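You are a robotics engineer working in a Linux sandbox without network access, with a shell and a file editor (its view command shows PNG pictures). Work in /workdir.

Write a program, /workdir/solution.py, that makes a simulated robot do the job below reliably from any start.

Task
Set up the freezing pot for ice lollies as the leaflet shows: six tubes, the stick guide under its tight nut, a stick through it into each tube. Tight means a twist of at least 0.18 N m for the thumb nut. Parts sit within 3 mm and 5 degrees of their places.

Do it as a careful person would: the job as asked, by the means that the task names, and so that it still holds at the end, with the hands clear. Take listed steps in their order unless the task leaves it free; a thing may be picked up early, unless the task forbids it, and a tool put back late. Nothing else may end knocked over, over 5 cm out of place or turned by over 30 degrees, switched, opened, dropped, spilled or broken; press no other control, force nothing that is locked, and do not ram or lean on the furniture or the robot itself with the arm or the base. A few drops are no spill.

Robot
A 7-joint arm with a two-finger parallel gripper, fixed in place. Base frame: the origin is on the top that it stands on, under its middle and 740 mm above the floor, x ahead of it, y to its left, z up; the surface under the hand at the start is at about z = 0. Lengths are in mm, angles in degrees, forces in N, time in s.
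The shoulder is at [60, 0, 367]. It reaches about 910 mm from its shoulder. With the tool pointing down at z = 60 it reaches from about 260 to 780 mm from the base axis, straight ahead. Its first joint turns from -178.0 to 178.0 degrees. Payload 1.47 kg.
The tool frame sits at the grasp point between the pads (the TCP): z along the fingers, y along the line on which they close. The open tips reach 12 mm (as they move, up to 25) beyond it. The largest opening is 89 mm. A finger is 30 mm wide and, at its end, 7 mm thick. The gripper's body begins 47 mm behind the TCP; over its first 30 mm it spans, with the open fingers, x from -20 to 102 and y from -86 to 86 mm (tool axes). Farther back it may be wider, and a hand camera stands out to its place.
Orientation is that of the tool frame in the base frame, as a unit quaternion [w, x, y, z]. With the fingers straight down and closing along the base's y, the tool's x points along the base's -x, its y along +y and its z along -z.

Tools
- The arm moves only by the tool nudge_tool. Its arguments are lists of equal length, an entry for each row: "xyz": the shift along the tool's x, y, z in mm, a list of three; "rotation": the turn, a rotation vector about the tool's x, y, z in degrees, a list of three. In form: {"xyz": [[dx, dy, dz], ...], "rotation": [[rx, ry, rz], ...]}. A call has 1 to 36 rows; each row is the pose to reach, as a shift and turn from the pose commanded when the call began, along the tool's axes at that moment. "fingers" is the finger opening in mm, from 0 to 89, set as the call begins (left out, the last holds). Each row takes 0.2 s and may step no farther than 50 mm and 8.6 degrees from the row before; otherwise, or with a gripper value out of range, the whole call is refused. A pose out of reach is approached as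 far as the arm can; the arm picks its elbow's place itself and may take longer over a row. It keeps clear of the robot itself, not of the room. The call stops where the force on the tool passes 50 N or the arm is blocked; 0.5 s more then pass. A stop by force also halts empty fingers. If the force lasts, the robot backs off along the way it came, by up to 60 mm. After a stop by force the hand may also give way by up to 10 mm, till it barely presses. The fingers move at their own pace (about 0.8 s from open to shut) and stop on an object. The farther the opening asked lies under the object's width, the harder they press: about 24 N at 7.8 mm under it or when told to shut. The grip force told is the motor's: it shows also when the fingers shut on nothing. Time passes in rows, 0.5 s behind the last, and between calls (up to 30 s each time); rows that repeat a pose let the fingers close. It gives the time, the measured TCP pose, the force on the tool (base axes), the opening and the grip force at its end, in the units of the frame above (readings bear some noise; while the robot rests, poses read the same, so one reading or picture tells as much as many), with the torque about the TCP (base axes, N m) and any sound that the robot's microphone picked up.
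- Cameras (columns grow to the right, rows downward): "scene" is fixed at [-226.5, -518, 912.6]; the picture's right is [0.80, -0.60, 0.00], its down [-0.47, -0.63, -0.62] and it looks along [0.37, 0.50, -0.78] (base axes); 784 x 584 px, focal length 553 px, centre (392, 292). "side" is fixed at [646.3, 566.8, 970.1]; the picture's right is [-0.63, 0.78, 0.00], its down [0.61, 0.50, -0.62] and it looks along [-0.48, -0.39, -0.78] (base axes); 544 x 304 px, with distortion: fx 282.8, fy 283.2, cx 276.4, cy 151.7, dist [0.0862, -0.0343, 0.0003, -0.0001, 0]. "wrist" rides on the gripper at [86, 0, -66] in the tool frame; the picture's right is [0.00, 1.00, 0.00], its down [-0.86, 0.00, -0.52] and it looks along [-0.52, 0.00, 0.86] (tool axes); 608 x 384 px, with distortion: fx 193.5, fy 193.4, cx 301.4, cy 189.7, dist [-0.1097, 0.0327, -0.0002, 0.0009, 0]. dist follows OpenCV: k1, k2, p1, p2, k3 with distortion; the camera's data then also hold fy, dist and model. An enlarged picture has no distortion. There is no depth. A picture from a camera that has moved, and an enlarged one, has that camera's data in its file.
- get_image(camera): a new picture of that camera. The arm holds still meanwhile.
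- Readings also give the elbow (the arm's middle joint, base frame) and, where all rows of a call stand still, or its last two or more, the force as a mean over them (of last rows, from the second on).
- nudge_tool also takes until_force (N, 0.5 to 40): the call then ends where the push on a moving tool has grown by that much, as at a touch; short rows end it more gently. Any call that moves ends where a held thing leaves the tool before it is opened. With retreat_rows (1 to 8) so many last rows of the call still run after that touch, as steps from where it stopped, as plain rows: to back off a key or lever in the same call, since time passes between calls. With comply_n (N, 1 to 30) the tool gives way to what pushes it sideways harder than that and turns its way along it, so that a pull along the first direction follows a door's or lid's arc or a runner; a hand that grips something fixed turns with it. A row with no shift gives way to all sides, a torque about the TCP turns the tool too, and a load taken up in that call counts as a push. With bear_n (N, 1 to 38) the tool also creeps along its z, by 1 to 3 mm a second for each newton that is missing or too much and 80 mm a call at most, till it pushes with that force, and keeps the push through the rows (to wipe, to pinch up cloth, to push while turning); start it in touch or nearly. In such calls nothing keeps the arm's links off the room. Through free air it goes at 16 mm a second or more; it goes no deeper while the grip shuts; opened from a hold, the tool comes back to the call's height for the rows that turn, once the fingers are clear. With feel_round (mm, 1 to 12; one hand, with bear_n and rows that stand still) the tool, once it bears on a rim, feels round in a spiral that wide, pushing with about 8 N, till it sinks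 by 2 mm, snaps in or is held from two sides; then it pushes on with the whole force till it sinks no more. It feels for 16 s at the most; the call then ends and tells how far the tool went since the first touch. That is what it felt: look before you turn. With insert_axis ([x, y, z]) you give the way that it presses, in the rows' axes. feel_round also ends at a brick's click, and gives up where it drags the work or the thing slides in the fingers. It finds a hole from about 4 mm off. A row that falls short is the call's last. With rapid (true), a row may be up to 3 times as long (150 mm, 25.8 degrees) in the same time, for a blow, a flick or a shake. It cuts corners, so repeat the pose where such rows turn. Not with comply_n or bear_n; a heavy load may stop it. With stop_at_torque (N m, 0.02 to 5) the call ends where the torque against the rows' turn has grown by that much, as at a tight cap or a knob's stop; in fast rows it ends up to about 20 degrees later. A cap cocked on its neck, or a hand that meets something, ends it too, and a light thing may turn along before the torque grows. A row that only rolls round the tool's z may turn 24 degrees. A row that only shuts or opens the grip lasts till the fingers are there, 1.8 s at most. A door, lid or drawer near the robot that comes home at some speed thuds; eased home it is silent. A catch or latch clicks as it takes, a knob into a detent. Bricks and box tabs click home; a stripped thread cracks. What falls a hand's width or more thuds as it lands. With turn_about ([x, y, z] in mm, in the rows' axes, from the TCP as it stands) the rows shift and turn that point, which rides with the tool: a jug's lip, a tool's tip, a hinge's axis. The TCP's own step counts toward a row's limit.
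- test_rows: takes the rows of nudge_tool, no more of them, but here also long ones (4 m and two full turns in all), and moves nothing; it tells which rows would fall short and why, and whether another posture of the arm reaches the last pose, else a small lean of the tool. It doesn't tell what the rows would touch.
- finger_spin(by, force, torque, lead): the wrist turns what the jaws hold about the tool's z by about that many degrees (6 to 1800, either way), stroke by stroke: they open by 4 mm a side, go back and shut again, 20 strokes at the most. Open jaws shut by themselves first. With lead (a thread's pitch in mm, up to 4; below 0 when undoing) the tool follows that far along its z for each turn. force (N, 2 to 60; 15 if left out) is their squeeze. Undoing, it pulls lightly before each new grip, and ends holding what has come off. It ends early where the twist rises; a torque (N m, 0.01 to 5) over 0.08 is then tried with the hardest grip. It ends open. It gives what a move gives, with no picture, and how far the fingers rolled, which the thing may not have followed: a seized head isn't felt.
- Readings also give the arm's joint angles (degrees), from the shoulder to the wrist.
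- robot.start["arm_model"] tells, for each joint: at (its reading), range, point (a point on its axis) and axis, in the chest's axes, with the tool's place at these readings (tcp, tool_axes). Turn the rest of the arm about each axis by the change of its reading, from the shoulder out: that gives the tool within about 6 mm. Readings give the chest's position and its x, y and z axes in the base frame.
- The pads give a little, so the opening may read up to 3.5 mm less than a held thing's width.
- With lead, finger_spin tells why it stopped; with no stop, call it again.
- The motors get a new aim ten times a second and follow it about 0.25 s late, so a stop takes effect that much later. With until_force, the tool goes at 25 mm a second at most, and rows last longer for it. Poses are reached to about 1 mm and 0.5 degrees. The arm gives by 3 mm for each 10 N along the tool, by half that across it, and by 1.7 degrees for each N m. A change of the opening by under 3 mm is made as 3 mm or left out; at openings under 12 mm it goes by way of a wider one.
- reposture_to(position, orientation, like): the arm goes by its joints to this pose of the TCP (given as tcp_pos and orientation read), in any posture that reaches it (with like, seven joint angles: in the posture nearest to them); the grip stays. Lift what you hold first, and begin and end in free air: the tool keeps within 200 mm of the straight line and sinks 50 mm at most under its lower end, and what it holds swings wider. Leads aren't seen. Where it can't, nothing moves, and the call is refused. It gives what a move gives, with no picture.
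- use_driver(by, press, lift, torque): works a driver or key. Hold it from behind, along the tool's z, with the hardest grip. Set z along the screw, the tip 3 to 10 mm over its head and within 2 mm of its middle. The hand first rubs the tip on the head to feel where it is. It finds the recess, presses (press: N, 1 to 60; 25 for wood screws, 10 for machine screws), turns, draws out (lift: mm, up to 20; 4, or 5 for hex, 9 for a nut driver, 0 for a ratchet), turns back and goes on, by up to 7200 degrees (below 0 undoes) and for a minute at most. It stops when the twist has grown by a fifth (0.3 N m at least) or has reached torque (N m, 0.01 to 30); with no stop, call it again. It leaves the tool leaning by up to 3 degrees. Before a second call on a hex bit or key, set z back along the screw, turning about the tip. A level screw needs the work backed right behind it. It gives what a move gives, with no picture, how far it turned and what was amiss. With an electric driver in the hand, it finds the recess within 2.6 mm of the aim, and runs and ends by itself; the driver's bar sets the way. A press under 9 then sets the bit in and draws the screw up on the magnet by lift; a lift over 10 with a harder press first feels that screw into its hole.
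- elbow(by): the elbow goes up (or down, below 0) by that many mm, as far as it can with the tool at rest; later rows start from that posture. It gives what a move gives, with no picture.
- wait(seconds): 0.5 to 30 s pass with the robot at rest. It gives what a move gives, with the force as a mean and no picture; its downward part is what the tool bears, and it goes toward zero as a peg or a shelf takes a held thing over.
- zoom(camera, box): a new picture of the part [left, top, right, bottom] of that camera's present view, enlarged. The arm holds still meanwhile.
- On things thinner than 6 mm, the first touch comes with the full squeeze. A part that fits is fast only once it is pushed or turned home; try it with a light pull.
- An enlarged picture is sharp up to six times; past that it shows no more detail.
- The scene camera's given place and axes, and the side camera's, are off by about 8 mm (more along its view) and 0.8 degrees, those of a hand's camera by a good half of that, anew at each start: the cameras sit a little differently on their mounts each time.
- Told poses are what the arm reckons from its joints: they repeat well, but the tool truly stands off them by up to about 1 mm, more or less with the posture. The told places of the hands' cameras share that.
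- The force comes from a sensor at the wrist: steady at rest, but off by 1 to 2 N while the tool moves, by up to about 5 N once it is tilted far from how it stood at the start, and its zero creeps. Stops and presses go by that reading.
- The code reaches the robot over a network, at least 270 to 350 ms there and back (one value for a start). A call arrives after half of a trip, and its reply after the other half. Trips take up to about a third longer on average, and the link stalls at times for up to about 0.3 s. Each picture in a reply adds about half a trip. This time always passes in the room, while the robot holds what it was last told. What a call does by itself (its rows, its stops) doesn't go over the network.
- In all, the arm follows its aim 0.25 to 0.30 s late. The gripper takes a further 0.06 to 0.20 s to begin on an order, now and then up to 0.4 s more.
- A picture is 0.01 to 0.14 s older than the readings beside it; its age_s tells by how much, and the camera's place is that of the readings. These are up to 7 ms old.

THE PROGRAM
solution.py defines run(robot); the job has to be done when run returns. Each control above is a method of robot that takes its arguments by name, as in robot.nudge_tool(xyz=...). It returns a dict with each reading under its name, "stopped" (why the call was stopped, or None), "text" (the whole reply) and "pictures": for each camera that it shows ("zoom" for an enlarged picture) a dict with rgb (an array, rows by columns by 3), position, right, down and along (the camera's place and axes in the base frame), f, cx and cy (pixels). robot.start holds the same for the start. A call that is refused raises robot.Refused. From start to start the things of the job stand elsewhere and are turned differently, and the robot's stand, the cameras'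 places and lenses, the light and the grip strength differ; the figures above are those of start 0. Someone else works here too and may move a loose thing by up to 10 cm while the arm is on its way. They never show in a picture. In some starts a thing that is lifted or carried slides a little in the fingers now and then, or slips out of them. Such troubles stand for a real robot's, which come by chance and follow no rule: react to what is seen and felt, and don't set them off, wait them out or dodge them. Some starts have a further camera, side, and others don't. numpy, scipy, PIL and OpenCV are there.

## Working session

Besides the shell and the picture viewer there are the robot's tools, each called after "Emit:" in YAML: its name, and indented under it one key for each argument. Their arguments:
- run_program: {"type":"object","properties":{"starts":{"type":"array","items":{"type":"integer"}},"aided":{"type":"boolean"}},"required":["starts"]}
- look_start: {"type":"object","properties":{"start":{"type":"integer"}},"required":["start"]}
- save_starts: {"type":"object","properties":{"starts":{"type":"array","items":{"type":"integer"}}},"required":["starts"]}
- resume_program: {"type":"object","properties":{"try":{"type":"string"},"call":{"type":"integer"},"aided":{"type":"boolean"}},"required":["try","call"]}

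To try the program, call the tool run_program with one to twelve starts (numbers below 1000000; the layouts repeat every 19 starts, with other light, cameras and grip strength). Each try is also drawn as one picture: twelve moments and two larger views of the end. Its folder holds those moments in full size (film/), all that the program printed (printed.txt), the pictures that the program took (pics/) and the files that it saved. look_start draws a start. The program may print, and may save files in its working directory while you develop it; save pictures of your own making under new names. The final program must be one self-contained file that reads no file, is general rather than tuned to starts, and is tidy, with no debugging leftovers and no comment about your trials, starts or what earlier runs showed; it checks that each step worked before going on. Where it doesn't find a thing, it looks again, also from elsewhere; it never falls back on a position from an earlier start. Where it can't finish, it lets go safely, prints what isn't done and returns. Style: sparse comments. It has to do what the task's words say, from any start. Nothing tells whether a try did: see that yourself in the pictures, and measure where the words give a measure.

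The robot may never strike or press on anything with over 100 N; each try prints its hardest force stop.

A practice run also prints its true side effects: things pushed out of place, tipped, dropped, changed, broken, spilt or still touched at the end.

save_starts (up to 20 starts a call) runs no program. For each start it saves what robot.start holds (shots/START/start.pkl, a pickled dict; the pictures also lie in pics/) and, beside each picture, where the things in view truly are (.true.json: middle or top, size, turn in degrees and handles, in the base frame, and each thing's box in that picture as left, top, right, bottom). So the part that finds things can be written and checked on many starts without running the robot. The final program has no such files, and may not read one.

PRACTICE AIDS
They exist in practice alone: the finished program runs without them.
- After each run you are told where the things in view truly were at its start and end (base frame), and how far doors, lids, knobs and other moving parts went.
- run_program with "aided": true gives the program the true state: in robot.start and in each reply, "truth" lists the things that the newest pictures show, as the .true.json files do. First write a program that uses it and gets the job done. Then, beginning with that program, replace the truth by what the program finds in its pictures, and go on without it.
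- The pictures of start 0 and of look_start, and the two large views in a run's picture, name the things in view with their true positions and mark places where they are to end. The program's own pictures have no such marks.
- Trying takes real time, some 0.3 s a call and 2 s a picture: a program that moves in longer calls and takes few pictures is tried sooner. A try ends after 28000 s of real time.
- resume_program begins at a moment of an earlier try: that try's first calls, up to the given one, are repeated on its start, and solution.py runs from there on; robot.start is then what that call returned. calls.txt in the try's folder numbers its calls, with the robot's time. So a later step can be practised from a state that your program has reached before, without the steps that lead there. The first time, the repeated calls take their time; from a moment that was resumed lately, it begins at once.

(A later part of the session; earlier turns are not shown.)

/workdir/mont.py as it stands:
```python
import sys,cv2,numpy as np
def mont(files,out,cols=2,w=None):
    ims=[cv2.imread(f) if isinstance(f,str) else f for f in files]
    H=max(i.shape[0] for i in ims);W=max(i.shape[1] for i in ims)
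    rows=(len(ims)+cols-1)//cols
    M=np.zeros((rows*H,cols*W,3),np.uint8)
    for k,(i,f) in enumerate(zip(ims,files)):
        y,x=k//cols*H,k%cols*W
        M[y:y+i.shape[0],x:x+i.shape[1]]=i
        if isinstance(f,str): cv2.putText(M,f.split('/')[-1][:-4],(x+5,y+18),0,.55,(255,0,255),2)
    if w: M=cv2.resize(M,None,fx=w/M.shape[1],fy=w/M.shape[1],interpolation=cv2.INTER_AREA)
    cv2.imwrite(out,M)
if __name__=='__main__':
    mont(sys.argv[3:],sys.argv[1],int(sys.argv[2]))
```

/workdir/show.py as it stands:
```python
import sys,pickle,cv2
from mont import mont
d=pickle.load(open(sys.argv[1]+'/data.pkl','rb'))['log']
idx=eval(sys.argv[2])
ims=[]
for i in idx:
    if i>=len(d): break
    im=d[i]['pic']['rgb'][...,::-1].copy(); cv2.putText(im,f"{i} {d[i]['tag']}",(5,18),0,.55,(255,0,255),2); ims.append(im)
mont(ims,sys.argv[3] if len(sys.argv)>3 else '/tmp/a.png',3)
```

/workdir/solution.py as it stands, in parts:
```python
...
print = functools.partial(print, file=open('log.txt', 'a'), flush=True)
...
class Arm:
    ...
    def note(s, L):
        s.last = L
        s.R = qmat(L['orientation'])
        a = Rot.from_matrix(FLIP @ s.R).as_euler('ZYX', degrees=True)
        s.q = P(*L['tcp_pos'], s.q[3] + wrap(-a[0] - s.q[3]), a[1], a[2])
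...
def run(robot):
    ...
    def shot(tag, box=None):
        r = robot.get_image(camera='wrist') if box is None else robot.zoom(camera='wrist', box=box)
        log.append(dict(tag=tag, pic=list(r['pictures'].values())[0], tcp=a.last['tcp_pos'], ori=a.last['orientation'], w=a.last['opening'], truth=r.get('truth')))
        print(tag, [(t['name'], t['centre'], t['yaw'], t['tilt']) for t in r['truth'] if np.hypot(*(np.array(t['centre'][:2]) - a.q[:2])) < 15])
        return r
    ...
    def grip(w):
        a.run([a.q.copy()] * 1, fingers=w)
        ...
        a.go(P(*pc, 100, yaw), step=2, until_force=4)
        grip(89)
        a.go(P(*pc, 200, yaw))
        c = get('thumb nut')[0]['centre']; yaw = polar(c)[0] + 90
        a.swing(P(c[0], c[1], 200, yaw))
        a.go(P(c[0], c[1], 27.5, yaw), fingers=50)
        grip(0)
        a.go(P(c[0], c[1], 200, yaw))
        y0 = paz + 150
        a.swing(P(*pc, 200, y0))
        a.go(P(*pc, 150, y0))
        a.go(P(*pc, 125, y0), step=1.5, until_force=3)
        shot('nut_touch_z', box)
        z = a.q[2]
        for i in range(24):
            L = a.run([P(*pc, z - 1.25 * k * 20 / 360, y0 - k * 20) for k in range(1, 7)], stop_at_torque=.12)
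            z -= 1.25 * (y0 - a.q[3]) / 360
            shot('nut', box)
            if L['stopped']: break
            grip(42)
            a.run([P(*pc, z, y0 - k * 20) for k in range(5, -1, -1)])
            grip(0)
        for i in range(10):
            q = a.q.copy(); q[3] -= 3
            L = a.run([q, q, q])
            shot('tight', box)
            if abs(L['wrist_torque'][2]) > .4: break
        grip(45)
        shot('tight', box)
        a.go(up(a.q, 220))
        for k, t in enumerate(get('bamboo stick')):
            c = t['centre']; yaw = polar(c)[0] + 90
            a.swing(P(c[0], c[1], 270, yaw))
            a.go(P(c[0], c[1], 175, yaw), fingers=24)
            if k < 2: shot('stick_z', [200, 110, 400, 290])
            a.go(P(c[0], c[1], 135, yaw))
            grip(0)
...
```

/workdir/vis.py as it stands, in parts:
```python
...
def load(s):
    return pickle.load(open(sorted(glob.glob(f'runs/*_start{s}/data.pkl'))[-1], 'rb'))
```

```bash
cd /workdir && sed 's/stopped in row \([0-9]*\): the force on the tool changed by as much as was asked; the commanded pose now lies on the row.s line, as far along as the tool got/STOP\1/' runs/011_start18/log.txt | cut -c1-215 | sed 's/, 0.0, 0.0\]/]/; s/, /,/g' | grep -v '^chest\|^outer\|^orient\|^contact\|^wrist_t\|^opening\|^gripper' | sed -n '1,16p;28,46p;66,200p'
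```

```text
go [458.4,44.0,380.0,180.0] err [-0.2,-0.2,0.8,0.0,-0.1,0.0] F [0.0,0.0,0.3] T [0.0,0.01,0.0] w 88.8 0.0 None [82,-38,-60,122,-32,81,-146] []
swing [487.4,47.0,380.0,6.3] err [-0.0,-0.2,0.5,-0.2,0.0,0.1] [6.0,-9.0,0.0,118.0,-0.0,71.0,0.0] [7.2,-9.3,-0.9,118.1,-0.1,71.1,0.2] None 3.8
swing [318.1,368.6,340.0,55.0,25.0,0.0] err [-0.1,0.7,0.3,0.1,-0.4,-0.2] [55.0,-20.0,0.0,144.0,0.0,31.0,-0.0] [53.4,-19.6,1.7,143.7,0.6,31.2,-0.4] None 2.0
swing [510.0,0.0,340.0,0.0,25.0,0.0] err [0.3,-0.7,0.6,-0.0,0.2,0.1] [0.0,-20.0,0.0,144.0,0.0,31.0,0.0] [0.4,-19.9,-0.5,144.2,-0.1,30.5,0.0] None 2.5
swing [318.1,-368.6,340.0,-55.0,25.0,0.0] err [-0.0,0.6,0.5,0.3,-0.2,-0.1] [-55.0,-20.0,0.0,144.0,-0.0,31.0,0.0] [-54.6,-19.8,-0.3,143.9,-0.3,31.1,0.0] None 3.4
swing [410.0,0.0,340.0,0.0] err [0.1,-0.8,0.0,-0.0,0.2,0.1] [0.0,-24.0,0.0,138.0,0.0,66.0,0.0] [-0.1,-24.0,-0.1,138.2,0.1,65.5,-0.2] None 3.4
swing [546.0,280.0,230.0,119.9] err [0.2,0.1,-0.2,0.3,-0.1,0.2] [30.0,23.0,0.0,103.0,-0.0,54.0,-90.0] [28.6,23.2,1.6,102.9,-0.8,54.1,-89.6] None 2.7
go [546.0,280.0,85.0,119.9] err [0.0,0.9,0.7,-0.4,0.1,-0.1] F [0.6,0.2,0.1] T [-0.03,0.09,0.0] w 50.2 0.0 None [28,38,2,106,-2,36,-88] []
go [546.0,280.9,85.7,119.6,0.1,-0.1] err [0.1,-0.1,0.0,-0.1,-0.0,-0.2] F [0.7,0.4,0.0] T [-0.04,0.08,0.01] w 26.1 25.3 None [28,38,2,106,-2,36,-88] [('mean force',[0.58,0.28,0.05])]
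go [546.0,280.0,220.0,119.9] err [0.4,-0.3,0.0,0.2,-0.1,0.1] F [0.7,0.2,0.1] T [-0.03,0.1,0.01] w 26.1 24.9 None [28,24,2,104,-1,53,-90] []
swing [427.4,-11.9,220.0,66.3] err [-0.9,-0.5,-0.2,0.1,-0.0,0.2] [-2.0,-10.0,0.0,147.0,0.0,43.0,-68.0] [-0.5,-9.9,-1.5,146.9,-0.3,43.2,-68.1] None 1.9
go [427.4,-11.9,160.0,66.3] err [1.6,1.0,1.0,-0.0,0.0,0.0] F [0.2,0.2,0.3] T [-0.03,0.03,0.0] w 26.1 24.4 None [0,-1,-2,149,0,31,-68] []
go [427.4,-11.9,85.0,66.3] err [-0.3,-0.1,8.0,-0.0,0.0,0.0] F [0.3,0.1,0.2] T [-0.01,0.05,0.0] w 25.7 24.6 STOP16 [-1,12,-1,150,1,18,-69] []
go [427.1,-12.0,93.0,66.3] err [0.1,0.0,-0.1,0.0,0.0,0.0] F [0.2,0.1,0.4] T [-0.01,0.04,0.0] w 35.6 0.1 None [-1,12,-1,150,1,18,-69] [('mean force',[0.33,0.15,0.37])]
go [427.4,-11.9,200.0,66.3] err [-0.3,-0.3,0.3,-0.0,-0.1,-0.1] F [0.2,0.0,0.3] T [0.0,0.03,0.0] w 35.6 0.2 None [-1,-7,-1,148,0,39,-68] []
swing [617.0,-36.0,230.0,86.3] err [0.7,-0.3,0.4,-0.3,-0.0,0.2] [-4.0,22.0,0.0,104.0,0.0,54.0,-90.0] [-2.8,22.6,-1.0,103.6,0.5,53.8,-90.0] None 1.9
go [384.0,250.0,220.0,127.7] err [-0.3,0.4,0.3,-0.1,-0.2,0.1] F [0.1,0.0,-0.3] T [0.0,0.02,0.0] w 25.7 24.7 None [33,-2,5,139,0,44,-90] []
swing [432.5,85.0,220.0,66.3] err [-0.1,-0.4,0.4,-0.0,-0.2,0.1] [13.0,-7.0,0.0,144.0,0.0,43.0,-53.0] [18.5,-7.1,-5.6,143.9,-1.1,43.4,-52.6] None 1.7
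go [432.5,85.0,160.0,66.3] err [0.0,0.3,-0.6,0.1,0.2,0.0] F [0.1,0.0,-0.2] T [0.0,0.01,0.01] w 25.7 25.0 None [18,2,-6,147,1,31,-54] []
go [432.5,85.0,85.0,66.3] err [0.3,1.0,7.7,0.1,0.2,0.0] F [0.3,0.0,0.0] T [0.0,0.04,0.0] w 25.7 24.9 STOP15 [13,14,0,147,0,19,-54] []
go [432.8,86.0,92.7,66.5,0.2,0.0] err [0.1,0.0,0.1,0.0] F [0.4,0.0,0.2] T [0.01,0.06,0.0] w 35.6 0.0 None [13,14,0,147,0,19,-54] [('mean force',[0.3,-0.03,0.14])]
go [432.5,85.0,200.0,66.3] err [-0.3,-0.2,0.8,-0.3,-0.2,-0.1] F [0.5,0.4,0.0] T [-0.05,0.08,0.0] w 35.6 0.1 None [13,-5,0,145,0,39,-53] []
go [563.0,112.0,230.0,102.6] err [0.2,0.0,-0.1,-0.1,-0.1,0.1] F [0.1,0.0,0.1] T [0.0,0.02,0.0] w 35.6 0.0 None [12,15,1,115,0,50,-90] []
go [563.0,112.0,85.0,102.6] err [0.0,0.3,-0.3,0.4,0.1,-0.2] F [0.3,0.1,0.4] T [-0.01,0.04,0.0] w 49.5 0.1 None [11,32,2,118,-2,30,-89] []
go [563.0,112.3,84.7,102.9,0.1,-0.2] err [0.1,0.0,0.5,0.0] F [0.1,-0.1,0.6] T [0.01,0.05,0.0] w 26.1 24.9 None [11,32,2,118,-2,30,-89] [('mean force',[0.19,-0.02,0.51])]
go [563.0,112.0,220.0,102.6] err [-0.1,-0.4,-0.6,-0.2,-0.1,0.2] F [0.5,-0.3,-0.7] T [0.06,0.09,0.01] w 26.1 24.7 None [10,16,3,115,-1,49,-89] []
go [376.6,87.9,220.0,66.3] err [-0.2,0.3,-0.4,-0.2,0.2,-0.1] F [0.2,0.0,-0.5] T [0.01,0.05,0.01] w 26.1 24.7 None [12,-18,4,154,2,43,-52] []
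time_s: 80.9
tcp_pos: [376.8,88.4,219.6]
joint angles: [11.5,-17.8,4.1,154.4,2.0,43.2,-52.2]
elbow: [19.9,-4.0,662.0]
out of reach,approached as far as the arm can: row 1
go [376.6,87.9,160.0,66.3] err [0.3,-0.1,0.0,-0.2,0.2,-0.1] F [0.3,-0.3,-0.2] T [0.04,0.04,0.01] w 26.1 24.7 None [11,-8,4,158,1,30,-52] []
go [376.6,87.9,85.0,66.3] err [-0.7,-0.2,7.8,0.4,0.1,0.1] F [0.0,0.4,0.2] T [-0.03,-0.04,0.0] w 26.1 24.5 STOP16 [11,7,4,158,-2,15,-50] []
go [375.9,87.7,92.8,66.7,0.1,0.1] err [0.0,0.0,-0.1,0.0] F [-0.2,0.2,0.0] T [-0.03,-0.02,0.01] w 36.0 0.0 None [11,7,4,158,-2,15,-50] [('mean force',[-0.13,0.28,-0.03])]
go [371.5,-9.0,220.0,66.3] err [1.1,1.0,-0.5,0.1,-0.1,0.1] F [0.3,-0.1,-0.2] T [0.03,0.04,0.0] w 25.7 24.4 None [-1,-21,-1,157,-1,44,-67] []
time_s: 119.2
tcp_pos: [372.6,-7.9,219.4]
joint angles: [-0.6,-21.1,-0.9,157.2,-0.6,44.0,-67.5]
elbow: [3.9,-0.1,659.0]
out of reach,approached as far as the arm can: row 1
go [371.5,-9.0,160.0,66.3] err [0.1,-0.2,0.3,-0.3,0.3,-0.0] F [0.4,-0.3,-0.2] T [0.05,0.06,0.01] w 25.7 25.0 None [0,-11,-2,161,0,30,-68] []
go [371.5,-9.0,85.0,66.3] err [-0.1,0.2,7.4,0.2,0.4,0.0] F [0.8,-0.1,0.0] T [0.03,0.12,0.01] w 25.7 24.9 STOP16 [0,5,-1,161,2,13,-70] []
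go [371.4,-8.8,92.4,66.6,0.4,0.0] err [0.0,-0.1,0.1,0.0] F [0.8,-0.1,0.3] T [0.03,0.13,0.01] w 35.6 0.0 None [0,5,-2,161,2,13,-70] [('mean force',[0.81,-0.11,0.29])]
go [371.5,-9.0,200.0,66.3] err [-0.4,0.7,0.9,-0.3,0.0,-0.2] F [0.5,-0.4,0.4] T [0.07,0.08,0.01] w 35.6 0.0 None [0,-19,-2,159,-1,40,-67] []
swing [352.0,-246.0,230.0,35.0] err [0.3,0.7,0.0,0.0,-0.1,-0.1] [-40.0,-8.0,0.0,143.0,0.0,45.0,-75.0] [-38.1,-8.5,-1.9,143.6,-0.6,44.9,-74.4] None 2.5
go [352.0,-246.0,19.0,35.0] err [0.1,-0.2,0.0,0.0,0.3,0.0] F [0.2,-0.1,0.1] T [0.02,0.04,0.01] w 88.8 0.1 None [-39,29,0,144,4,7,-78] []
go [352.1,-246.2,19.0,35.0,0.3,0.0] err [0.1,0.0,0.3,0.1,0.0,-0.0] F [0.3,0.3,1.2] T [-0.07,0.04,0.02] w 76.9 23.9 None [-39,29,0,144,4,7,-78] [('mean force',[0.23,-0.11,0.57])]
go [352.0,-246.0,200.0,35.0] err [-0.3,0.2,-0.3,0.0,0.1,0.1] F [0.0,-0.2,-0.4] T [0.05,0.01,0.01] w 76.9 23.8 None [-37,-4,-3,145,0,39,-75] []
swing [402.0,38.0,200.0,57.0] err [0.2,-1.2,-0.6,-0.0,-0.1,-0.1] [6.0,-12.0,0.0,153.0,0.0,39.0,-51.0] [6.4,-11.5,-0.2,152.7,-0.2,38.7,-50.6] None 2.7
go [402.0,38.0,145.0,57.0] err [-0.3,1.2,0.0,-0.0,-0.0,-0.3] F [0.0,-0.3,-0.1] T [0.06,0.01,0.01] w 76.9 24.0 None [7,-2,0,155,0,27,-50] []
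go [402.0,38.0,100.0,57.0] err [-0.2,0.6,4.7,-0.0,-0.1,0.3] F [0.0,-0.1,0.6] T [0.01,0.04,0.01] w 76.9 23.6 STOP23 [6,7,0,155,0,19,-51] []
go [401.8,38.6,104.7,57.0,-0.1,0.3] err [0.0,0.0,-0.1,0.0] F [0.2,0.0,0.2] T [0.01,0.04,0.01] w 88.8 0.1 None [6,7,0,155,0,19,-51] [('mean force',[0.19,-0.05,0.21])]
go [402.0,38.0,200.0,57.0] err [-0.2,-0.8,0.5,-0.0,0.0,0.0] F [-0.2,-0.1,0.1] T [0.03,0.0,0.01] w 88.8 0.0 None [6,-12,0,153,0,39,-51] []
swing [499.0,-75.0,200.0,80.3] err [0.4,-0.3,-0.1,0.2,0.1,-0.1] [-10.0,6.0,0.0,132.0,0.0,41.0,-90.0] [-9.0,6.4,-0.7,132.2,0.3,41.4,-90.5] None 2.0
go [499.0,-75.0,27.5,80.3] err [-0.3,0.0,1.0,-0.4,0.1,-0.1] F [0.2,-0.1,0.4] T [0.02,0.02,0.01] w 50.2 0.0 None [-10,33,0,132,0,15,-90] []
go [498.7,-75.0,28.5,79.9,0.1,-0.1] err [-0.8,0.3,-1.1,0.2,0.0,-0.2] F [0.3,0.4,0.3] T [-0.06,0.02,0.01] w 32.3 24.7 None [-10,33,0,132,0,15,-90] [('mean force',[0.23,0.15,0.22])]
go [499.0,-75.0,200.0,80.3] err [1.3,0.0,0.3,0.0,-0.4,0.3] F [0.3,-0.3,-0.8] T [0.04,0.02,0.0] w 32.3 25.5 None [-10,7,0,132,-1,42,-90] []
swing [402.0,38.0,200.0,156.3] err [-1.0,-0.3,0.0,-0.1,-0.1,0.1] [6.0,-12.0,0.0,153.0,0.0,39.0,-150.0] [7.1,-11.8,-0.8,152.8,-0.5,38.9,-149.5] None 2.2
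go [402.0,38.0,150.0,156.3] err [0.9,0.6,-0.4,0.2,0.3,-0.2] F [0.3,-0.3,-1.0] T [0.06,0.06,0.02] w 32.3 25.0 None [7,-2,-1,154,1,28,-151] []
go [402.0,38.0,125.0,156.3] err [0.4,-0.1,7.7,0.0,0.1,0.1] F [0.8,-0.6,-3.0] T [0.08,-0.01,0.04] w 32.0 24.5 STOP14 [7,1,-1,155,0,25,-150] []
nut_touch_z [('freezing pot',[401.0,38.0,56.0],-63.0,0),('stick guide',[401.0,38.0,92.0],177.0,0),('thumb nut',[401.0,38.0,112.0],24.0,0)]
go [402.0,38.0,132.3,36.3] err [-0.8,-0.4,-0.1,0.0,-0.1,0.0] F [-1.6,1.3,-1.8] T [0.0,0.06,0.0] w 32.0 25.0 None [8,1,-2,155,0,24,-30] []
nut [('freezing pot',[401.0,38.0,56.0],-63.0,0),('stick guide',[401.0,38.0,92.0],177.0,0),('thumb nut',[402.0,38.0,112.0],-96.0,0)]
go [401.2,37.6,132.2,36.4,-0.1,0.0] err [0.5,0.4,0.5,-0.1,0.2,-0.1] F [0.6,-0.1,0.1] T [0.02,0.09,0.01] w 41.6 0.1 None [8,1,-2,155,0,24,-30] [('mean force',[-0.07,0.16,-0.23])]
go [402.0,38.0,132.3,156.3] err [0.1,0.0,-0.4,0.1,0.1,-0.1] F [0.2,-0.2,0.2] T [0.03,0.04,0.0] w 41.6 0.1 None [6,1,0,155,0,24,-150] []
go [402.1,38.0,131.9,156.5,0.1,-0.1] err [0.0,-0.1,-0.1,-0.1,-0.0,0.1] F [0.1,-0.6,0.5] T [0.01,0.08,0.0] w 32.0 25.1 None [6,1,0,155,0,24,-150] [('mean force',[0.2,-0.41,0.43])]
go [402.0,38.0,131.9,36.3] err [-0.6,-0.1,-0.3,0.0,-0.3,-0.0] F [-2.6,0.5,-0.3] T [0.07,0.04,0.03] w 32.0 24.7 None [7,1,-1,155,0,24,-30] []
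nut [('freezing pot',[402.0,38.0,56.0],-63.0,0),('stick guide',[401.0,38.0,92.0],177.0,0),('thumb nut',[402.0,38.0,111.0],143.0,0)]
go [401.4,37.9,131.6,36.4,-0.3,-0.0] err [0.9,0.1,0.7,0.0,0.4,-0.3] F [0.5,0.1,-0.1] T [-0.01,0.08,0.01] w 42.2 0.2 None [7,1,-1,155,0,24,-30] [('mean force',[-0.32,0.17,-0.68])]
go [402.0,38.0,131.9,156.3] err [-0.4,0.1,0.0,0.2,0.0,0.0] F [0.2,0.4,0.0] T [-0.04,0.03,0.0] w 42.2 0.0 None [5,1,1,155,0,24,-150] []
go [401.6,38.1,131.9,156.6] err [0.0,0.0,0.0,-0.2,-0.0,0.1] F [-0.1,0.0,0.0] T [-0.04,0.03,0.0] w 32.0 24.9 None [5,1,1,155,0,24,-150] [('mean force',[0.09,0.06,0.17])]
go [402.0,38.0,131.5,36.3] err [-0.5,0.0,0.0,-0.1,-0.1,0.1] F [-2.0,0.6,1.1] T [0.01,0.02,0.04] w 32.0 25.2 None [6,1,0,155,0,24,-30] []
nut [('freezing pot',[402.0,38.0,56.0],-63.0,0),('stick guide',[401.0,38.0,92.0],177.0,0),('thumb nut',[402.0,38.0,111.0],23.0,0)]
go [401.5,38.0,131.5,36.3,-0.1,0.1] err [1.1,-0.1,-0.1,0.2] F [0.3,0.2,-0.2] T [-0.03,0.05,0.01] w 42.2 0.1 None [6,1,0,155,0,24,-30] [('mean force',[-0.82,0.3,0.46])]
go [402.0,38.0,131.4,156.3] err [0.1,0.4,0.3,0.1,-0.1,-0.2] F [0.3,-0.1,-0.2] T [0.01,0.05,0.01] w 42.2 0.1 None [4,1,2,155,1,24,-151] []
go [402.1,38.4,131.7,156.5,-0.1,-0.2] err [-0.4,-0.4,-0.4,-0.1,0.0,-0.0] F [0.5,-0.2,-0.1] T [-0.02,0.09,0.0] w 32.0 24.4 None [4,1,2,155,0,24,-150] [('mean force',[0.31,-0.36,0.08])]
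go [402.0,38.0,131.0,36.3] err [-0.4,0.1,-0.1,0.0,-0.1,-0.1] F [0.1,-0.1,-0.1] T [0.03,0.06,0.03] w 32.0 25.1 None [6,1,1,155,0,24,-30] []
nut [('freezing pot',[402.0,38.0,56.0],-63.0,0),('stick guide',[401.0,38.0,92.0],177.0,0),('thumb nut',[402.0,38.0,110.0],-98.0,0)]
go [401.6,38.1,130.9,36.4,-0.1,-0.1] err [0.0,0.0,0.0,0.0] F [0.2,-0.1,-0.1] T [0.01,0.04,0.01] w 42.2 0.1 None [6,1,1,155,0,24,-30] [('mean force',[0.22,-0.01,-0.12])]
go [402.0,38.0,131.0,156.3] err [0.5,-0.4,-0.0,0.0,0.2,0.0] F [0.1,-0.1,0.1] T [0.01,0.02,0.01] w 42.2 0.0 None [3,1,3,155,0,24,-150] []
go [402.5,37.6,131.0,156.3,0.2,0.0] err [0.2,-0.1,0.0,-0.2] F [0.4,-0.4,0.4] T [0.04,0.06,0.01] w 32.0 24.8 None [3,1,3,155,0,24,-150] [('mean force',[0.43,-0.15,0.18])]
go [402.0,38.0,130.6,36.3] err [-1.0,-0.3,-0.0,-0.1,-0.1,-0.1] F [-0.4,-3.0,0.3] T [0.02,0.06,0.03] w 32.0 25.1 None [5,1,1,155,0,24,-29] []
nut [('freezing pot',[402.0,38.0,56.0],-63.0,0),('stick guide',[401.0,38.0,92.0],177.0,0),('thumb nut',[402.0,38.0,110.0],142.0,0)]
go [401.0,37.7,130.6,36.2,-0.1,-0.1] err [0.9,0.4,0.1,0.0] F [0.5,0.1,0.1] T [-0.01,0.07,0.0] w 42.2 0.1 None [5,1,1,155,0,24,-29] [('mean force',[0.06,-0.73,0.27])]
go [402.0,38.0,130.6,156.3] err [-0.3,0.1,-0.0,0.6,0.0,-0.2] F [0.4,-0.4,-0.2] T [0.06,0.06,0.01] w 42.2 0.1 None [3,1,4,155,0,24,-151] []
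go [401.7,38.1,130.6,156.9,0.0,-0.2] err [0.1,-0.2,0.1,-0.2,0.0,-0.0] F [0.4,-0.4,-0.2] T [0.04,0.07,0.01] w 31.7 24.2 None [3,1,4,155,0,24,-151] [('mean force',[0.3,-0.4,-0.11])]
go [402.0,38.0,130.2,36.3] err [-0.4,0.0,0.1,-0.1,0.0,-0.4] F [0.0,-0.8,0.0] T [0.03,0.02,0.0] w 31.7 24.8 None [5,1,2,155,-1,24,-29] []
nut [('freezing pot',[402.0,38.0,56.0],-63.0,0),('stick guide',[401.0,38.0,92.0],177.0,0),('thumb nut',[402.0,38.0,109.0],21.0,0)]
go [401.6,38.0,130.3,36.2,0.0,-0.4] err [0.0,0.0,-0.1,0.0] F [0.3,-0.2,-0.1] T [0.03,0.05,0.01] w 42.2 0.3 None [5,1,2,155,-1,24,-29] [('mean force',[0.14,-0.25,-0.06])]
go [402.0,38.0,130.2,156.3] err [0.1,0.8,-0.2,0.1,0.0,-0.2] F [0.4,-0.6,0.4] T [0.09,0.06,0.01] w 42.2 0.0 None [2,1,4,155,0,24,-150] []
go [402.1,38.8,130.0,156.5,0.0,-0.2] err [-0.2,-0.9,-0.1,-0.1,-0.0,0.1] F [-0.6,-2.8,0.2] T [0.0,0.04,-0.02] w 32.0 24.4 None [2,1,4,155,0,24,-150] [('mean force',[-0.23,-1.78,0.36])]
go [402.0,38.0,129.8,36.3] err [-0.6,-0.1,-0.3,0.0,-0.1,-0.1] F [-1.3,-2.3,0.2] T [-0.01,-0.02,0.03] w 32.0 25.2 None [4,1,2,155,0,24,-30] []
nut [('freezing pot',[402.0,38.0,56.0],-63.0,0),('stick guide',[401.0,38.0,92.0],177.0,0),('thumb nut',[402.0,38.0,109.0],-99.0,0)]
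go [401.4,37.9,129.5,36.4,-0.1,-0.1] err [0.5,0.5,0.3,-0.1,0.3,0.0] F [0.1,-0.2,0.6] T [0.02,0.01,0.01] w 42.2 0.1 None [4,1,2,155,0,24,-30] [('mean force',[-0.23,-0.72,0.11])]
go [402.0,38.0,129.8,156.3] err [1.0,0.3,-0.3,0.1,0.2,-0.1] F [0.0,-0.1,-0.2] T [0.02,0.02,0.0] w 42.2 0.0 None [1,2,5,155,0,24,-150] []
go [403.0,38.3,129.5,156.5,0.2,-0.1] err [-0.8,-0.4,1.1,-0.1,-0.1,0.1] F [-0.4,-2.5,0.5] T [-0.02,0.09,-0.02] w 32.0 24.5 None [1,1,5,155,0,24,-150] [('mean force',[-0.11,-1.3,0.47])]
go [402.0,38.0,129.4,36.3] err [-0.9,-0.2,0.7,0.1,-0.3,-0.0] F [-3.4,-2.7,4.2] T [-0.06,0.1,0.03] w 32.0 25.1 None [4,1,2,155,0,24,-30] []
nut [('freezing pot',[402.0,38.0,56.0],-63.0,0),('stick guide',[402.0,38.0,92.0],177.0,0),('thumb nut',[402.0,38.0,109.0],141.0,0)]
go [401.1,37.8,130.1,36.5,-0.3,-0.0] err [0.0,0.0,0.0,-0.1,-0.0,-0.0] F [0.5,0.3,0.2] T [-0.04,0.08,0.01] w 42.2 0.1 None [4,1,2,155,0,24,-30] [('mean force',[0.39,0.18,0.18])]
go [402.0,38.0,129.4,156.3] err [1.0,0.1,-1.5,0.2,-0.1,-0.5] F [0.3,0.2,0.4] T [-0.02,0.05,0.0] w 42.2 0.1 None [0,2,6,155,0,23,-151] []
go [403.0,38.1,127.9,156.6,-0.1,-0.5] err [-0.3,-0.7,-0.1,-0.2,0.1,0.2] F [-0.5,-2.5,0.3] T [-0.04,0.07,-0.02] w 32.0 24.8 None [0,2,6,155,0,23,-150] [('mean force',[-0.11,-1.52,0.43])]
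go [402.0,38.0,128.9,36.3] err [-1.1,-0.5,-1.3,0.1,-0.1,-0.1] F [-0.8,-4.5,-3.0] T [-0.16,-0.02,0.03] w 31.7 25.1 None [3,2,3,155,-1,23,-30] []
nut [('freezing pot',[402.0,38.0,56.0],-63.0,0),('stick guide',[402.0,38.0,92.0],177.0,0),('thumb nut',[402.0,38.0,108.0],21.0,0)]
go [400.9,37.5,127.6,36.5,-0.1,-0.1] err [0.0,0.0,0.0,0.0] F [0.4,-0.2,0.0] T [0.04,0.06,0.01] w 42.2 0.0 None [3,2,3,155,-1,23,-30] [('mean force',[0.35,-0.45,0.02])]
go [402.0,38.0,129.0,156.3] err [1.6,1.0,1.9,0.3,0.0,-0.1] F [0.2,-0.1,0.0] T [0.02,0.03,0.0] w 42.2 0.0 None [1,1,6,155,0,24,-150] []
go [403.6,39.0,130.9,156.7,0.0,-0.1] err [-0.7,-1.3,-0.2,-0.5,0.1,0.2] F [-1.2,-5.2,1.3] T [-0.08,0.05,0.02] w 32.0 24.6 None [1,1,6,155,0,24,-150] [('mean force',[-0.7,-3.32,0.92])]
```

```bash
cd /workdir && python3 - <<'E'
s=open('solution.py').read()
old=s[s.index("        z = a.q[2]\n"):s.index("        grip(45)\n")]
new='''        def rel(dz, turns, **kw):
            L = robot.nudge_tool(xyz=[[0, 0, dz * (i + 1) / len(turns)] for i in range(len(turns))], rotation=[[0, 0, t] for t in turns], **kw)
            a.note(L)
            print('rel', turns[-1], a.q.round(1).tolist(), L['contact_force'], L['wrist_torque'], L['opening'], L['stopped'])
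            return L
        for i in range(24):
            L = rel(1.25 * 160 / 360, list(range(10, 161, 10)), stop_at_torque=.1)
            if L['stopped']: break
            rel(0, [0], fingers=42)
            rel(0, list(range(-20, -161, -20)))
            rel(0, [0], fingers=0)
        for i in range(16):
            L = rel(0, [2, 2, 2])
            shot('tight', box)
            if abs(L['wrist_torque'][2]) > .45: break
'''
open('solution.py','w').write(s.replace(old,new).replace("y0 = paz + 150","y0 = paz + 100"))
E
```

```text
(no output)
```

Emit:
run_program:
  starts: [18]
  aided: true

```text
start 18: the program ran to its end; ended at 466 s after 243 calls; force stops 0; side effects: none; picture: runs/012_start18/film.png
truly, at the start (base frame, mm): freezing pot middle [402.0, 38.0, 56.0], turned -63.0 degrees; lolly tube middle [546.0, 280.0, 38.0], turned -6.0 degrees; lolly tube middle [617.0, -36.0, 38.0], turned 100.0 degrees; lolly tube middle [384.0, 250.0, 38.0], turned -149.0 degrees; lolly tube middle [563.0, 112.0, 38.0], turned 106.0 degrees; lolly tube middle [536.0, -121.0, 38.0], turned 2.0 degrees; lolly tube middle [460.0, 325.0, 38.0], turned 46.0 degrees; stick guide middle [352.0, -246.0, 6.0], turned 155.0 degrees; bamboo stick middle [192.0, -263.0, 68.0], turned -150.0 degrees; bamboo stick middle [154.0, -285.0, 68.0], turned -150.0 degrees; bamboo stick middle [215.0, -301.0, 68.0], turned -150.0 degrees; bamboo stick middle [177.0, -324.0, 68.0], turned -150.0 degrees; bamboo stick middle [238.0, -340.0, 68.0], turned -150.0 degrees; bamboo stick middle [200.0, -362.0, 68.0], turned -150.0 degrees; thumb nut middle [499.0, -75.0, 7.0], turned -49.0 degrees; tube block middle [665.0, 269.0, 16.0], turned -135.0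 degrees
truly, at the end (base frame, mm): freezing pot middle [402.0, 38.0, 56.0], turned -63.0 degrees; lolly tube middle [427.0, -12.0, 46.0], turned -61.0 degrees; lolly tube middle [458.0, 35.0, 46.0], turned 80.0 degrees; lolly tube middle [432.0, 85.0, 46.0], turned 145.0 degrees; lolly tube middle [377.0, 88.0, 46.0], turned 70.0 degrees; lolly tube middle [346.0, 42.0, 46.0], turned -8.0 degrees; lolly tube middle [371.0, -9.0, 46.0], turned -16.0 degrees; stick guide middle [401.0, 38.0, 91.0], turned 177.0 degrees; bamboo stick middle [427.0, -12.0, 72.0], turned -108.0 degrees; bamboo stick middle [457.0, 34.0, 72.0], turned -101.0 degrees; bamboo stick middle [432.0, 85.0, 72.0], turned -109.0 degrees; bamboo stick middle [376.0, 88.0, 72.0], turned -104.0 degrees; bamboo stick middle [346.0, 41.0, 72.0], turned -109.0 degrees; bamboo stick middle [371.0, -9.0, 72.0], turned -102.0 degrees; thumb nut middle [402.0, 38.0, 104.0], turned -33.0 degrees; stick block middle [196.0, -312.0, 19.0], turned -150.0 degrees
```

```bash
cd /workdir && sed 's/stopped in row \([0-9]*\): the force on the tool changed by as much as was asked; the commanded pose now lies on the row.s line, as far along as the tool got/STOP\1/' runs/012_start18/log.txt | sed -n '/^nut_touch/,$p' | grep -v '^rel 0\|^rel -' | cut -c1-215 | sed 's/, 0.0, 0.0\]/]/; s/, /,/g' | head -75; python3 - <<'E'
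import pickle
d=pickle.load(open('runs/012_start18/data.pkl','rb'))['log']; print([(i,l['tag']) for i,l in enumerate(d)])
E
```

```text
nut_touch_z [('freezing pot',[402.0,38.0,56.0],-63.0,0),('stick guide',[401.0,38.0,92.0],177.0,0),('thumb nut',[402.0,38.0,112.0],-24.0,0)]
rel 160 [401.3,38.5,131.8,-53.6,-0.2,-0.1] [-2.8,0.5,1.1] [0.06,0.02,0.04] 32.3 None
rel 160 [401.6,37.8,131.0,-53.6,-0.3,-0.0] [-0.1,0.1,0.0] [0.01,0.02,0.01] 32.3 None
rel 160 [401.7,37.8,130.8,-53.7,-0.1,0.2] [0.1,-0.2,0.0] [0.03,0.03,0.0] 32.7 None
rel 160 [401.6,38.3,129.8,-53.6,0.1,0.1] [-0.8,-0.1,-0.1] [0.14,-0.05,-0.01] 32.0 None
rel 160 [401.4,38.0,128.9,-53.8,-0.4,-0.1] [-2.9,0.9,1.1] [0.03,0.05,0.03] 32.7 None
rel 160 [401.5,38.6,128.3,-53.9,-0.4,-0.2] [-2.6,0.6,0.0] [0.04,0.01,0.03] 32.7 None
rel 160 [401.9,37.7,128.1,-53.4,-0.1,0.1] [0.2,-0.4,0.0] [0.02,0.08,-0.01] 32.0 None
rel 160 [401.8,38.1,127.1,-53.5,-0.1,-0.1] [0.4,-0.2,0.5] [0.05,0.09,-0.01] 32.7 None
rel 160 [401.9,38.0,127.0,-53.4,-0.1,0.1] [-0.1,-0.1,-0.2] [0.03,0.01,0.0] 32.7 None
rel 160 [401.9,38.2,126.3,-53.4,-0.1,-0.1] [0.2,-0.2,0.2] [0.04,0.07,-0.01] 32.0 None
rel 160 [401.9,38.1,125.5,-53.6,-0.2,0.1] [0.2,-0.2,0.3] [0.04,0.05,0.0] 32.7 None
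rel 160 [402.0,37.8,125.0,-53.4,-0.4,-0.1] [0.4,-0.7,-0.6] [0.11,0.05,-0.02] 32.7 None
rel 160 [401.7,38.4,124.6,-53.7,-0.1,0.1] [0.4,0.4,0.7] [-0.03,0.1,0.01] 32.0 None
rel 160 [402.2,38.4,124.2,16.6,0.0,0.1] [0.4,0.6,0.4] [0.09,0.12,-0.24] 32.0 stopped in row 10: the torque grew by the amount asked; the commanded pose is now the measured one
rel 2 [402.2,38.4,124.2,15.5,0.0,0.1] [0.7,-0.5,0.0] [0.06,0.06,0.33] 32.0 None
tight [('freezing pot',[402.0,38.0,56.0],-63.0,0),('stick guide',[401.0,38.0,91.0],177.0,0),('thumb nut',[402.0,38.0,104.0],-29.0,0)]
rel 2 [402.3,38.0,124.0,13.6] [0.6,-0.4,0.6] [0.13,0.1,0.37] 32.0 None
tight [('freezing pot',[402.0,38.0,56.0],-63.0,0),('stick guide',[401.0,38.0,91.0],177.0,0),('thumb nut',[402.0,38.0,104.0],-31.0,0)]
rel 2 [402.3,38.0,124.0,11.5] [0.8,-0.8,0.0] [0.09,0.1,0.37] 32.0 None
tight [('freezing pot',[402.0,38.0,56.0],-63.0,0),('stick guide',[401.0,38.0,91.0],177.0,0),('thumb nut',[402.0,38.0,104.0],-32.0,0)]
rel 2 [402.5,38.0,124.0,9.5] [1.1,-0.6,-0.2] [0.19,0.08,0.36] 32.0 None
tight [('freezing pot',[402.0,38.0,56.0],-63.0,0),('stick guide',[401.0,38.0,91.0],177.0,0),('thumb nut',[402.0,38.0,104.0],-33.0,0)]
rel 2 [402.4,38.0,124.0,7.7,0.1,-0.0] [0.6,-0.9,0.4] [-0.09,0.06,0.3] 32.3 None
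tight [('freezing pot',[402.0,38.0,56.0],-63.0,0),('stick guide',[401.0,38.0,91.0],177.0,0),('thumb nut',[402.0,38.0,104.0],-33.0,0)]
rel 2 [402.5,38.0,124.0,5.5,0.1,-0.0] [0.7,-0.2,0.1] [0.15,0.06,0.29] 32.3 None
tight [('freezing pot',[402.0,38.0,56.0],-63.0,0),('stick guide',[401.0,38.0,91.0],177.0,0),('thumb nut',[402.0,38.0,104.0],-33.0,0)]
rel 2 [402.6,38.0,123.9,3.6,0.1,-0.0] [1.0,-0.3,0.2] [-0.08,0.07,0.29] 32.7 None
tight [('freezing pot',[402.0,38.0,56.0],-63.0,0),('stick guide',[401.0,38.0,91.0],177.0,0),('thumb nut',[402.0,38.0,104.0],-33.0,0)]
rel 2 [402.5,37.9,123.9,1.1,0.1,-0.0] [0.4,-0.7,0.1] [-0.06,0.03,0.24] 32.7 None
tight [('freezing pot',[402.0,38.0,56.0],-63.0,0),('stick guide',[401.0,38.0,91.0],177.0,0),('thumb nut',[402.0,38.0,104.0],-33.0,0)]
rel 2 [402.7,37.9,123.9,-0.9,0.1,-0.1] [0.9,-0.7,0.0] [0.19,0.03,0.21] 32.7 None
tight [('freezing pot',[402.0,38.0,56.0],-63.0,0),('stick guide',[401.0,38.0,91.0],177.0,0),('thumb nut',[402.0,38.0,104.0],-33.0,0)]
rel 2 [402.2,37.9,123.9,-2.7,0.1,-0.1] [0.7,-1.0,0.5] [-0.15,0.02,0.06] 32.7 None
tight [('freezing pot',[402.0,38.0,56.0],-63.0,0),('stick guide',[401.0,38.0,91.0],177.0,0),('thumb nut',[402.0,38.0,104.0],-33.0,0)]
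rel 2 [402.2,37.9,123.8,-4.7,0.1,0.0] [0.7,-0.5,0.3] [-0.09,0.08,0.14] 32.7 None
tight [('freezing pot',[402.0,38.0,56.0],-63.0,0),('stick guide',[401.0,38.0,91.0],177.0,0),('thumb nut',[402.0,38.0,104.0],-33.0,0)]
rel 2 [402.3,37.9,123.8,-6.5,0.1,0.0] [0.5,-0.7,0.0] [-0.07,0.03,0.06] 32.7 None
tight [('freezing pot',[402.0,38.0,56.0],-63.0,0),('stick guide',[401.0,38.0,91.0],177.0,0),('thumb nut',[402.0,38.0,104.0],-33.0,0)]
rel 2 [402.2,37.9,123.8,-8.7,0.1,0.0] [0.4,-0.7,0.2] [0.24,0.06,0.11] 32.7 None
tight [('freezing pot',[402.0,38.0,56.0],-63.0,0),('stick guide',[401.0,38.0,91.0],177.0,0),('thumb nut',[402.0,38.0,104.0],-33.0,0)]
rel 2 [402.3,37.8,123.8,-10.8,0.2,0.0] [1.3,-0.2,0.2] [0.17,0.13,0.1] 32.7 None
tight [('freezing pot',[402.0,38.0,56.0],-63.0,0),('stick guide',[401.0,38.0,91.0],177.0,0),('thumb nut',[402.0,38.0,104.0],-33.0,0)]
rel 2 [402.2,37.8,123.8,-13.0,0.1,0.0] [0.3,-0.1,0.8] [-0.17,0.08,0.03] 32.3 None
tight [('freezing pot',[402.0,38.0,56.0],-63.0,0),('stick guide',[401.0,38.0,91.0],177.0,0),('thumb nut',[402.0,38.0,104.0],-33.0,0)]
rel 2 [402.3,37.8,123.8,-14.9,0.2,0.0] [0.5,0.3,0.0] [-0.18,0.06,0.0] 32.3 None
tight [('freezing pot',[402.0,38.0,56.0],-63.0,0),('stick guide',[401.0,38.0,91.0],177.0,0),('thumb nut',[402.0,38.0,104.0],-33.0,0)]
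go [402.3,37.8,123.8,-14.9,0.2,0.0] err [0.0,0.0,-0.1,-0.1,-0.1,-0.0] F [0.4,0.3,-0.1] T [-0.05,0.06,0.01] w 44.9 0.1 None [4,3,3,155,0,22,22] [('mean force',[0.43,0.31,-0.02])]
tight [('freezing pot',[402.0,38.0,56.0],-63.0,0),('stick guide',[401.0,38.0,91.0],177.0,0),('thumb nut',[402.0,38.0,104.0],-33.0,0)]
go [402.3,37.8,220.0,-15.1,0.1,0.0] err [-0.4,0.5,0.7,-0.0,-0.0,0.1] F [0.8,-0.2,0.1] T [0.03,0.11,0.0] w 44.9 0.0 None [4,-15,3,151,1,43,20] []
swing [192.0,-263.0,270.0,26.7] err [-0.2,0.4,-0.3,-0.2,-0.1,0.0] [-63.0,-32.0,0.0,156.0,0.0,56.0,-90.0] [-62.3,-31.8,-1.0,155.8,-0.7,56.0,-89.2] None 3.2
go [192.0,-263.0,175.0,26.7,-0.0,-0.0] err [0.5,0.1,0.4,-0.1,0.1,-0.0] F [0.4,-0.2,0.1] T [0.02,0.04,0.01] w 23.8 0.0 None [-61,-17,-3,163,-1,34,-89] []
stick_z [('bamboo stick',[192.0,-263.0,68.0],-150.0,0)]
go [192.0,-263.0,135.0,26.7] err [-0.1,-0.3,0.1,-0.1,0.2,0.1] F [0.6,-0.1,0.1] T [0.02,0.09,0.0] w 23.8 0.0 None [-60,-8,-4,164,-1,24,-90] []
go [191.9,-263.3,135.1,26.6,0.2,0.1] err [0.1,0.2,0.0,0.0,-0.0,-0.1] F [0.7,-0.3,0.3] T [0.04,0.1,0.0] w 5.9 23.9 None [-60,-8,-4,165,-1,24,-90] [('mean force',[0.61,-0.24,0.26])]
go [192.0,-263.0,275.0,26.7] err [0.7,0.1,-0.1,0.1,-0.2,0.1] F [0.5,0.1,-0.1] T [-0.02,0.07,0.0] w 5.9 23.7 None [-61,-32,-2,155,-2,57,-89] []
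stick_in [('bamboo stick',[193.0,-263.0,208.0],-149.0,0)]
stick_in_z [('bamboo stick',[192.0,-263.0,208.0],-149.0,0)]
swing [427.4,-11.9,275.0,66.3] err [0.4,0.6,0.2,-0.0,-0.2,0.1] [-2.0,-16.0,0.0,142.0,0.0,54.0,-68.0] [-2.3,-15.8,0.6,142.2,0.0,53.7,-68.0] None 3.2
go [427.4,-11.9,240.0,66.3] err [-0.1,0.2,-0.1,-0.0,0.4,-0.1] F [0.7,-0.1,0.2] T [0.02,0.11,0.01] w 5.9 23.6 None [-2,-12,0,146,0,47,-69] []
stick_over [('lolly tube',[427.0,-12.0,46.0],-61.0,0),('bamboo stick',[427.0,-11.0,173.0],-110.0,0)]
stick_over_z [('lolly tube',[427.0,-12.0,46.0],-61.0,0),('bamboo stick',[427.0,-11.0,173.0],-110.0,0)]
go [427.4,-11.9,126.0,66.3] err [-0.3,-0.8,12.7,-0.0,-0.1,-0.1] F [0.3,0.1,0.6] T [0.01,0.06,0.0] w 5.9 23.5 STOP28 [-2,3,0,150,0,27,-68] []
go [427.1,-12.7,138.7,66.3,-0.1,-0.1] err [0.0,0.0,-0.1,0.0] F [0.3,0.1,-0.1] T [0.0,0.05,0.0] w 18.2 0.0 None [-2,3,0,150,0,27,-68] [('mean force',[0.35,0.09,0.04])]
go [427.4,-11.9,240.0,66.3] err [-0.3,-0.2,0.2,-0.2,-0.1,-0.2] F [0.2,0.0,-0.4] T [0.01,0.06,0.01] w 18.2 0.0 None [-2,-12,0,146,0,47,-68] []
swing [154.0,-285.0,270.0,18.3] err [-0.8,0.2,-0.4,-0.2,0.2,0.1] [-72.0,-30.0,0.0,155.0,0.0,56.0,-90.0] [-72.7,-30.2,0.7,154.7,0.7,55.6,-90.5] None 2.5
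go [154.0,-285.0,175.0,18.3] err [0.6,-0.6,0.4,-0.2,-0.1,0.0] F [0.7,0.0,-0.1] T [0.01,0.11,0.0] w 24.1 0.1 None [-71,-16,0,162,0,34,-90] []
stick_z [('bamboo stick',[154.0,-285.0,68.0],-150.0,0)]
go [154.0,-285.0,135.0,18.3] err [0.0,0.5,0.3,0.4,-0.1,0.0] F [0.5,0.2,0.2] T [-0.03,0.07,0.01] w 24.1 0.1 None [-71,-7,-1,164,-1,24,-90] []
go [154.0,-284.5,135.3,18.6,-0.1,0.0] err [-0.4,0.0,-0.3,-0.0,-0.0,-0.1] F [0.8,0.1,-0.1] T [-0.01,0.13,0.0] w 5.9 23.7 None [-71,-7,-1,164,-1,24,-90] [('mean force',[0.68,0.11,0.02])]
go [154.0,-285.0,275.0,18.3] err [0.2,0.1,-0.3,-0.2,0.1,0.1] F [0.5,-0.2,-0.1] T [0.03,0.08,0.0] w 5.9 24.1 None [-72,-31,0,154,0,57,-90] []
stick_in [('bamboo stick',[155.0,-285.0,208.0],-150.0,0)]
stick_in_z [('bamboo stick',[155.0,-285.0,208.0],-150.0,0)]
swing [457.9,35.1,275.0,66.3] err [0.5,0.2,-0.3,-0.0,-0.4,0.1] [5.0,-10.0,0.0,136.0,0.0,53.0,-61.0] [4.8,-9.4,0.3,136.1,-0.1,53.5,-61.1] None 3.4
go [457.9,35.1,240.0,66.3] err [-0.7,-0.4,0.5,-0.0,0.4,-0.3] F [0.2,-0.3,-0.3] T [0.04,0.04,0.0] w 5.9 24.4 None [5,-7,0,140,0,46,-62] []
[(0, 'outer'), (1, 'outer'), (2, 'outer'), (3, 'nut_touch_z'), (4, 'tight'), (5, 'tight'), (6, 'tight'), (7, 'tight'), (8, 'tight'), (9, 'tight'), (10, 'tight'), (11, 'tight'), (12, 'tight'), (13, 'tight'), (14, 'tight'), (15, 'tight'), (16, 'tight'), (17, 'tight'), (18, 'tight'), (19, 'tight'), (20, 'tight'), (21, 'stick_z'), (22, 'stick_in'), (23, 'stick_in_z'), (24, 'stick_over'), (25, 'stick_over_z'), (26, 'stick_z'), (27, 'stick_in'), (28, 'stick_in_z'), (29, 'stick_over'), (30, 'stick_over_z'), (31, 'end'), (32, 'end_z')]
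```

```bash
cd /workdir && python3 show.py runs/012_start18 'list(range(21,33))' /tmp/a.png; grep STOP runs/012_start18/log.txt | wc -l; grep 'stopped in row' runs/012_start18/log.txt | tail -6 | cut -c1-110
```

```text
0
go [427.4, -11.9, 126.0, 66.3, 0.0, 0.0] err [-0.3, -0.8, 12.7, -0.0, -0.1, -0.1] F [0.3, 0.1, 0.6] T [0.01, 0
go [457.9, 35.1, 126.0, 66.3, 0.0, 0.0] err [0.1, 0.3, 12.9, -0.0, 0.1, 0.2] F [0.4, -0.4, 1.1] T [0.02, 0.1, 
go [432.5, 85.0, 126.0, 66.3, 0.0, 0.0] err [0.2, -0.6, 12.5, -0.0, 0.0, 0.0] F [0.2, -0.1, 0.9] T [0.04, 0.09
go [376.6, 87.9, 126.0, 66.3, 0.0, 0.0] err [0.3, -0.3, 13.0, -0.4, 0.1, 0.4] F [0.4, 0.0, 0.8] T [-0.02, 0.11
go [346.1, 40.9, 126.0, 66.3, 0.0, 0.0] err [0.3, -0.2, 13.2, -0.3, 0.2, 0.0] F [-0.3, 0.1, 0.4] T [0.03, 0.04
go [371.5, -9.0, 126.0, 66.3, 0.0, 0.0] err [0.1, 0.6, 12.8, 0.1, 0.0, -0.2] F [0.3, 0.0, 0.6] T [0.06, 0.08, 
```

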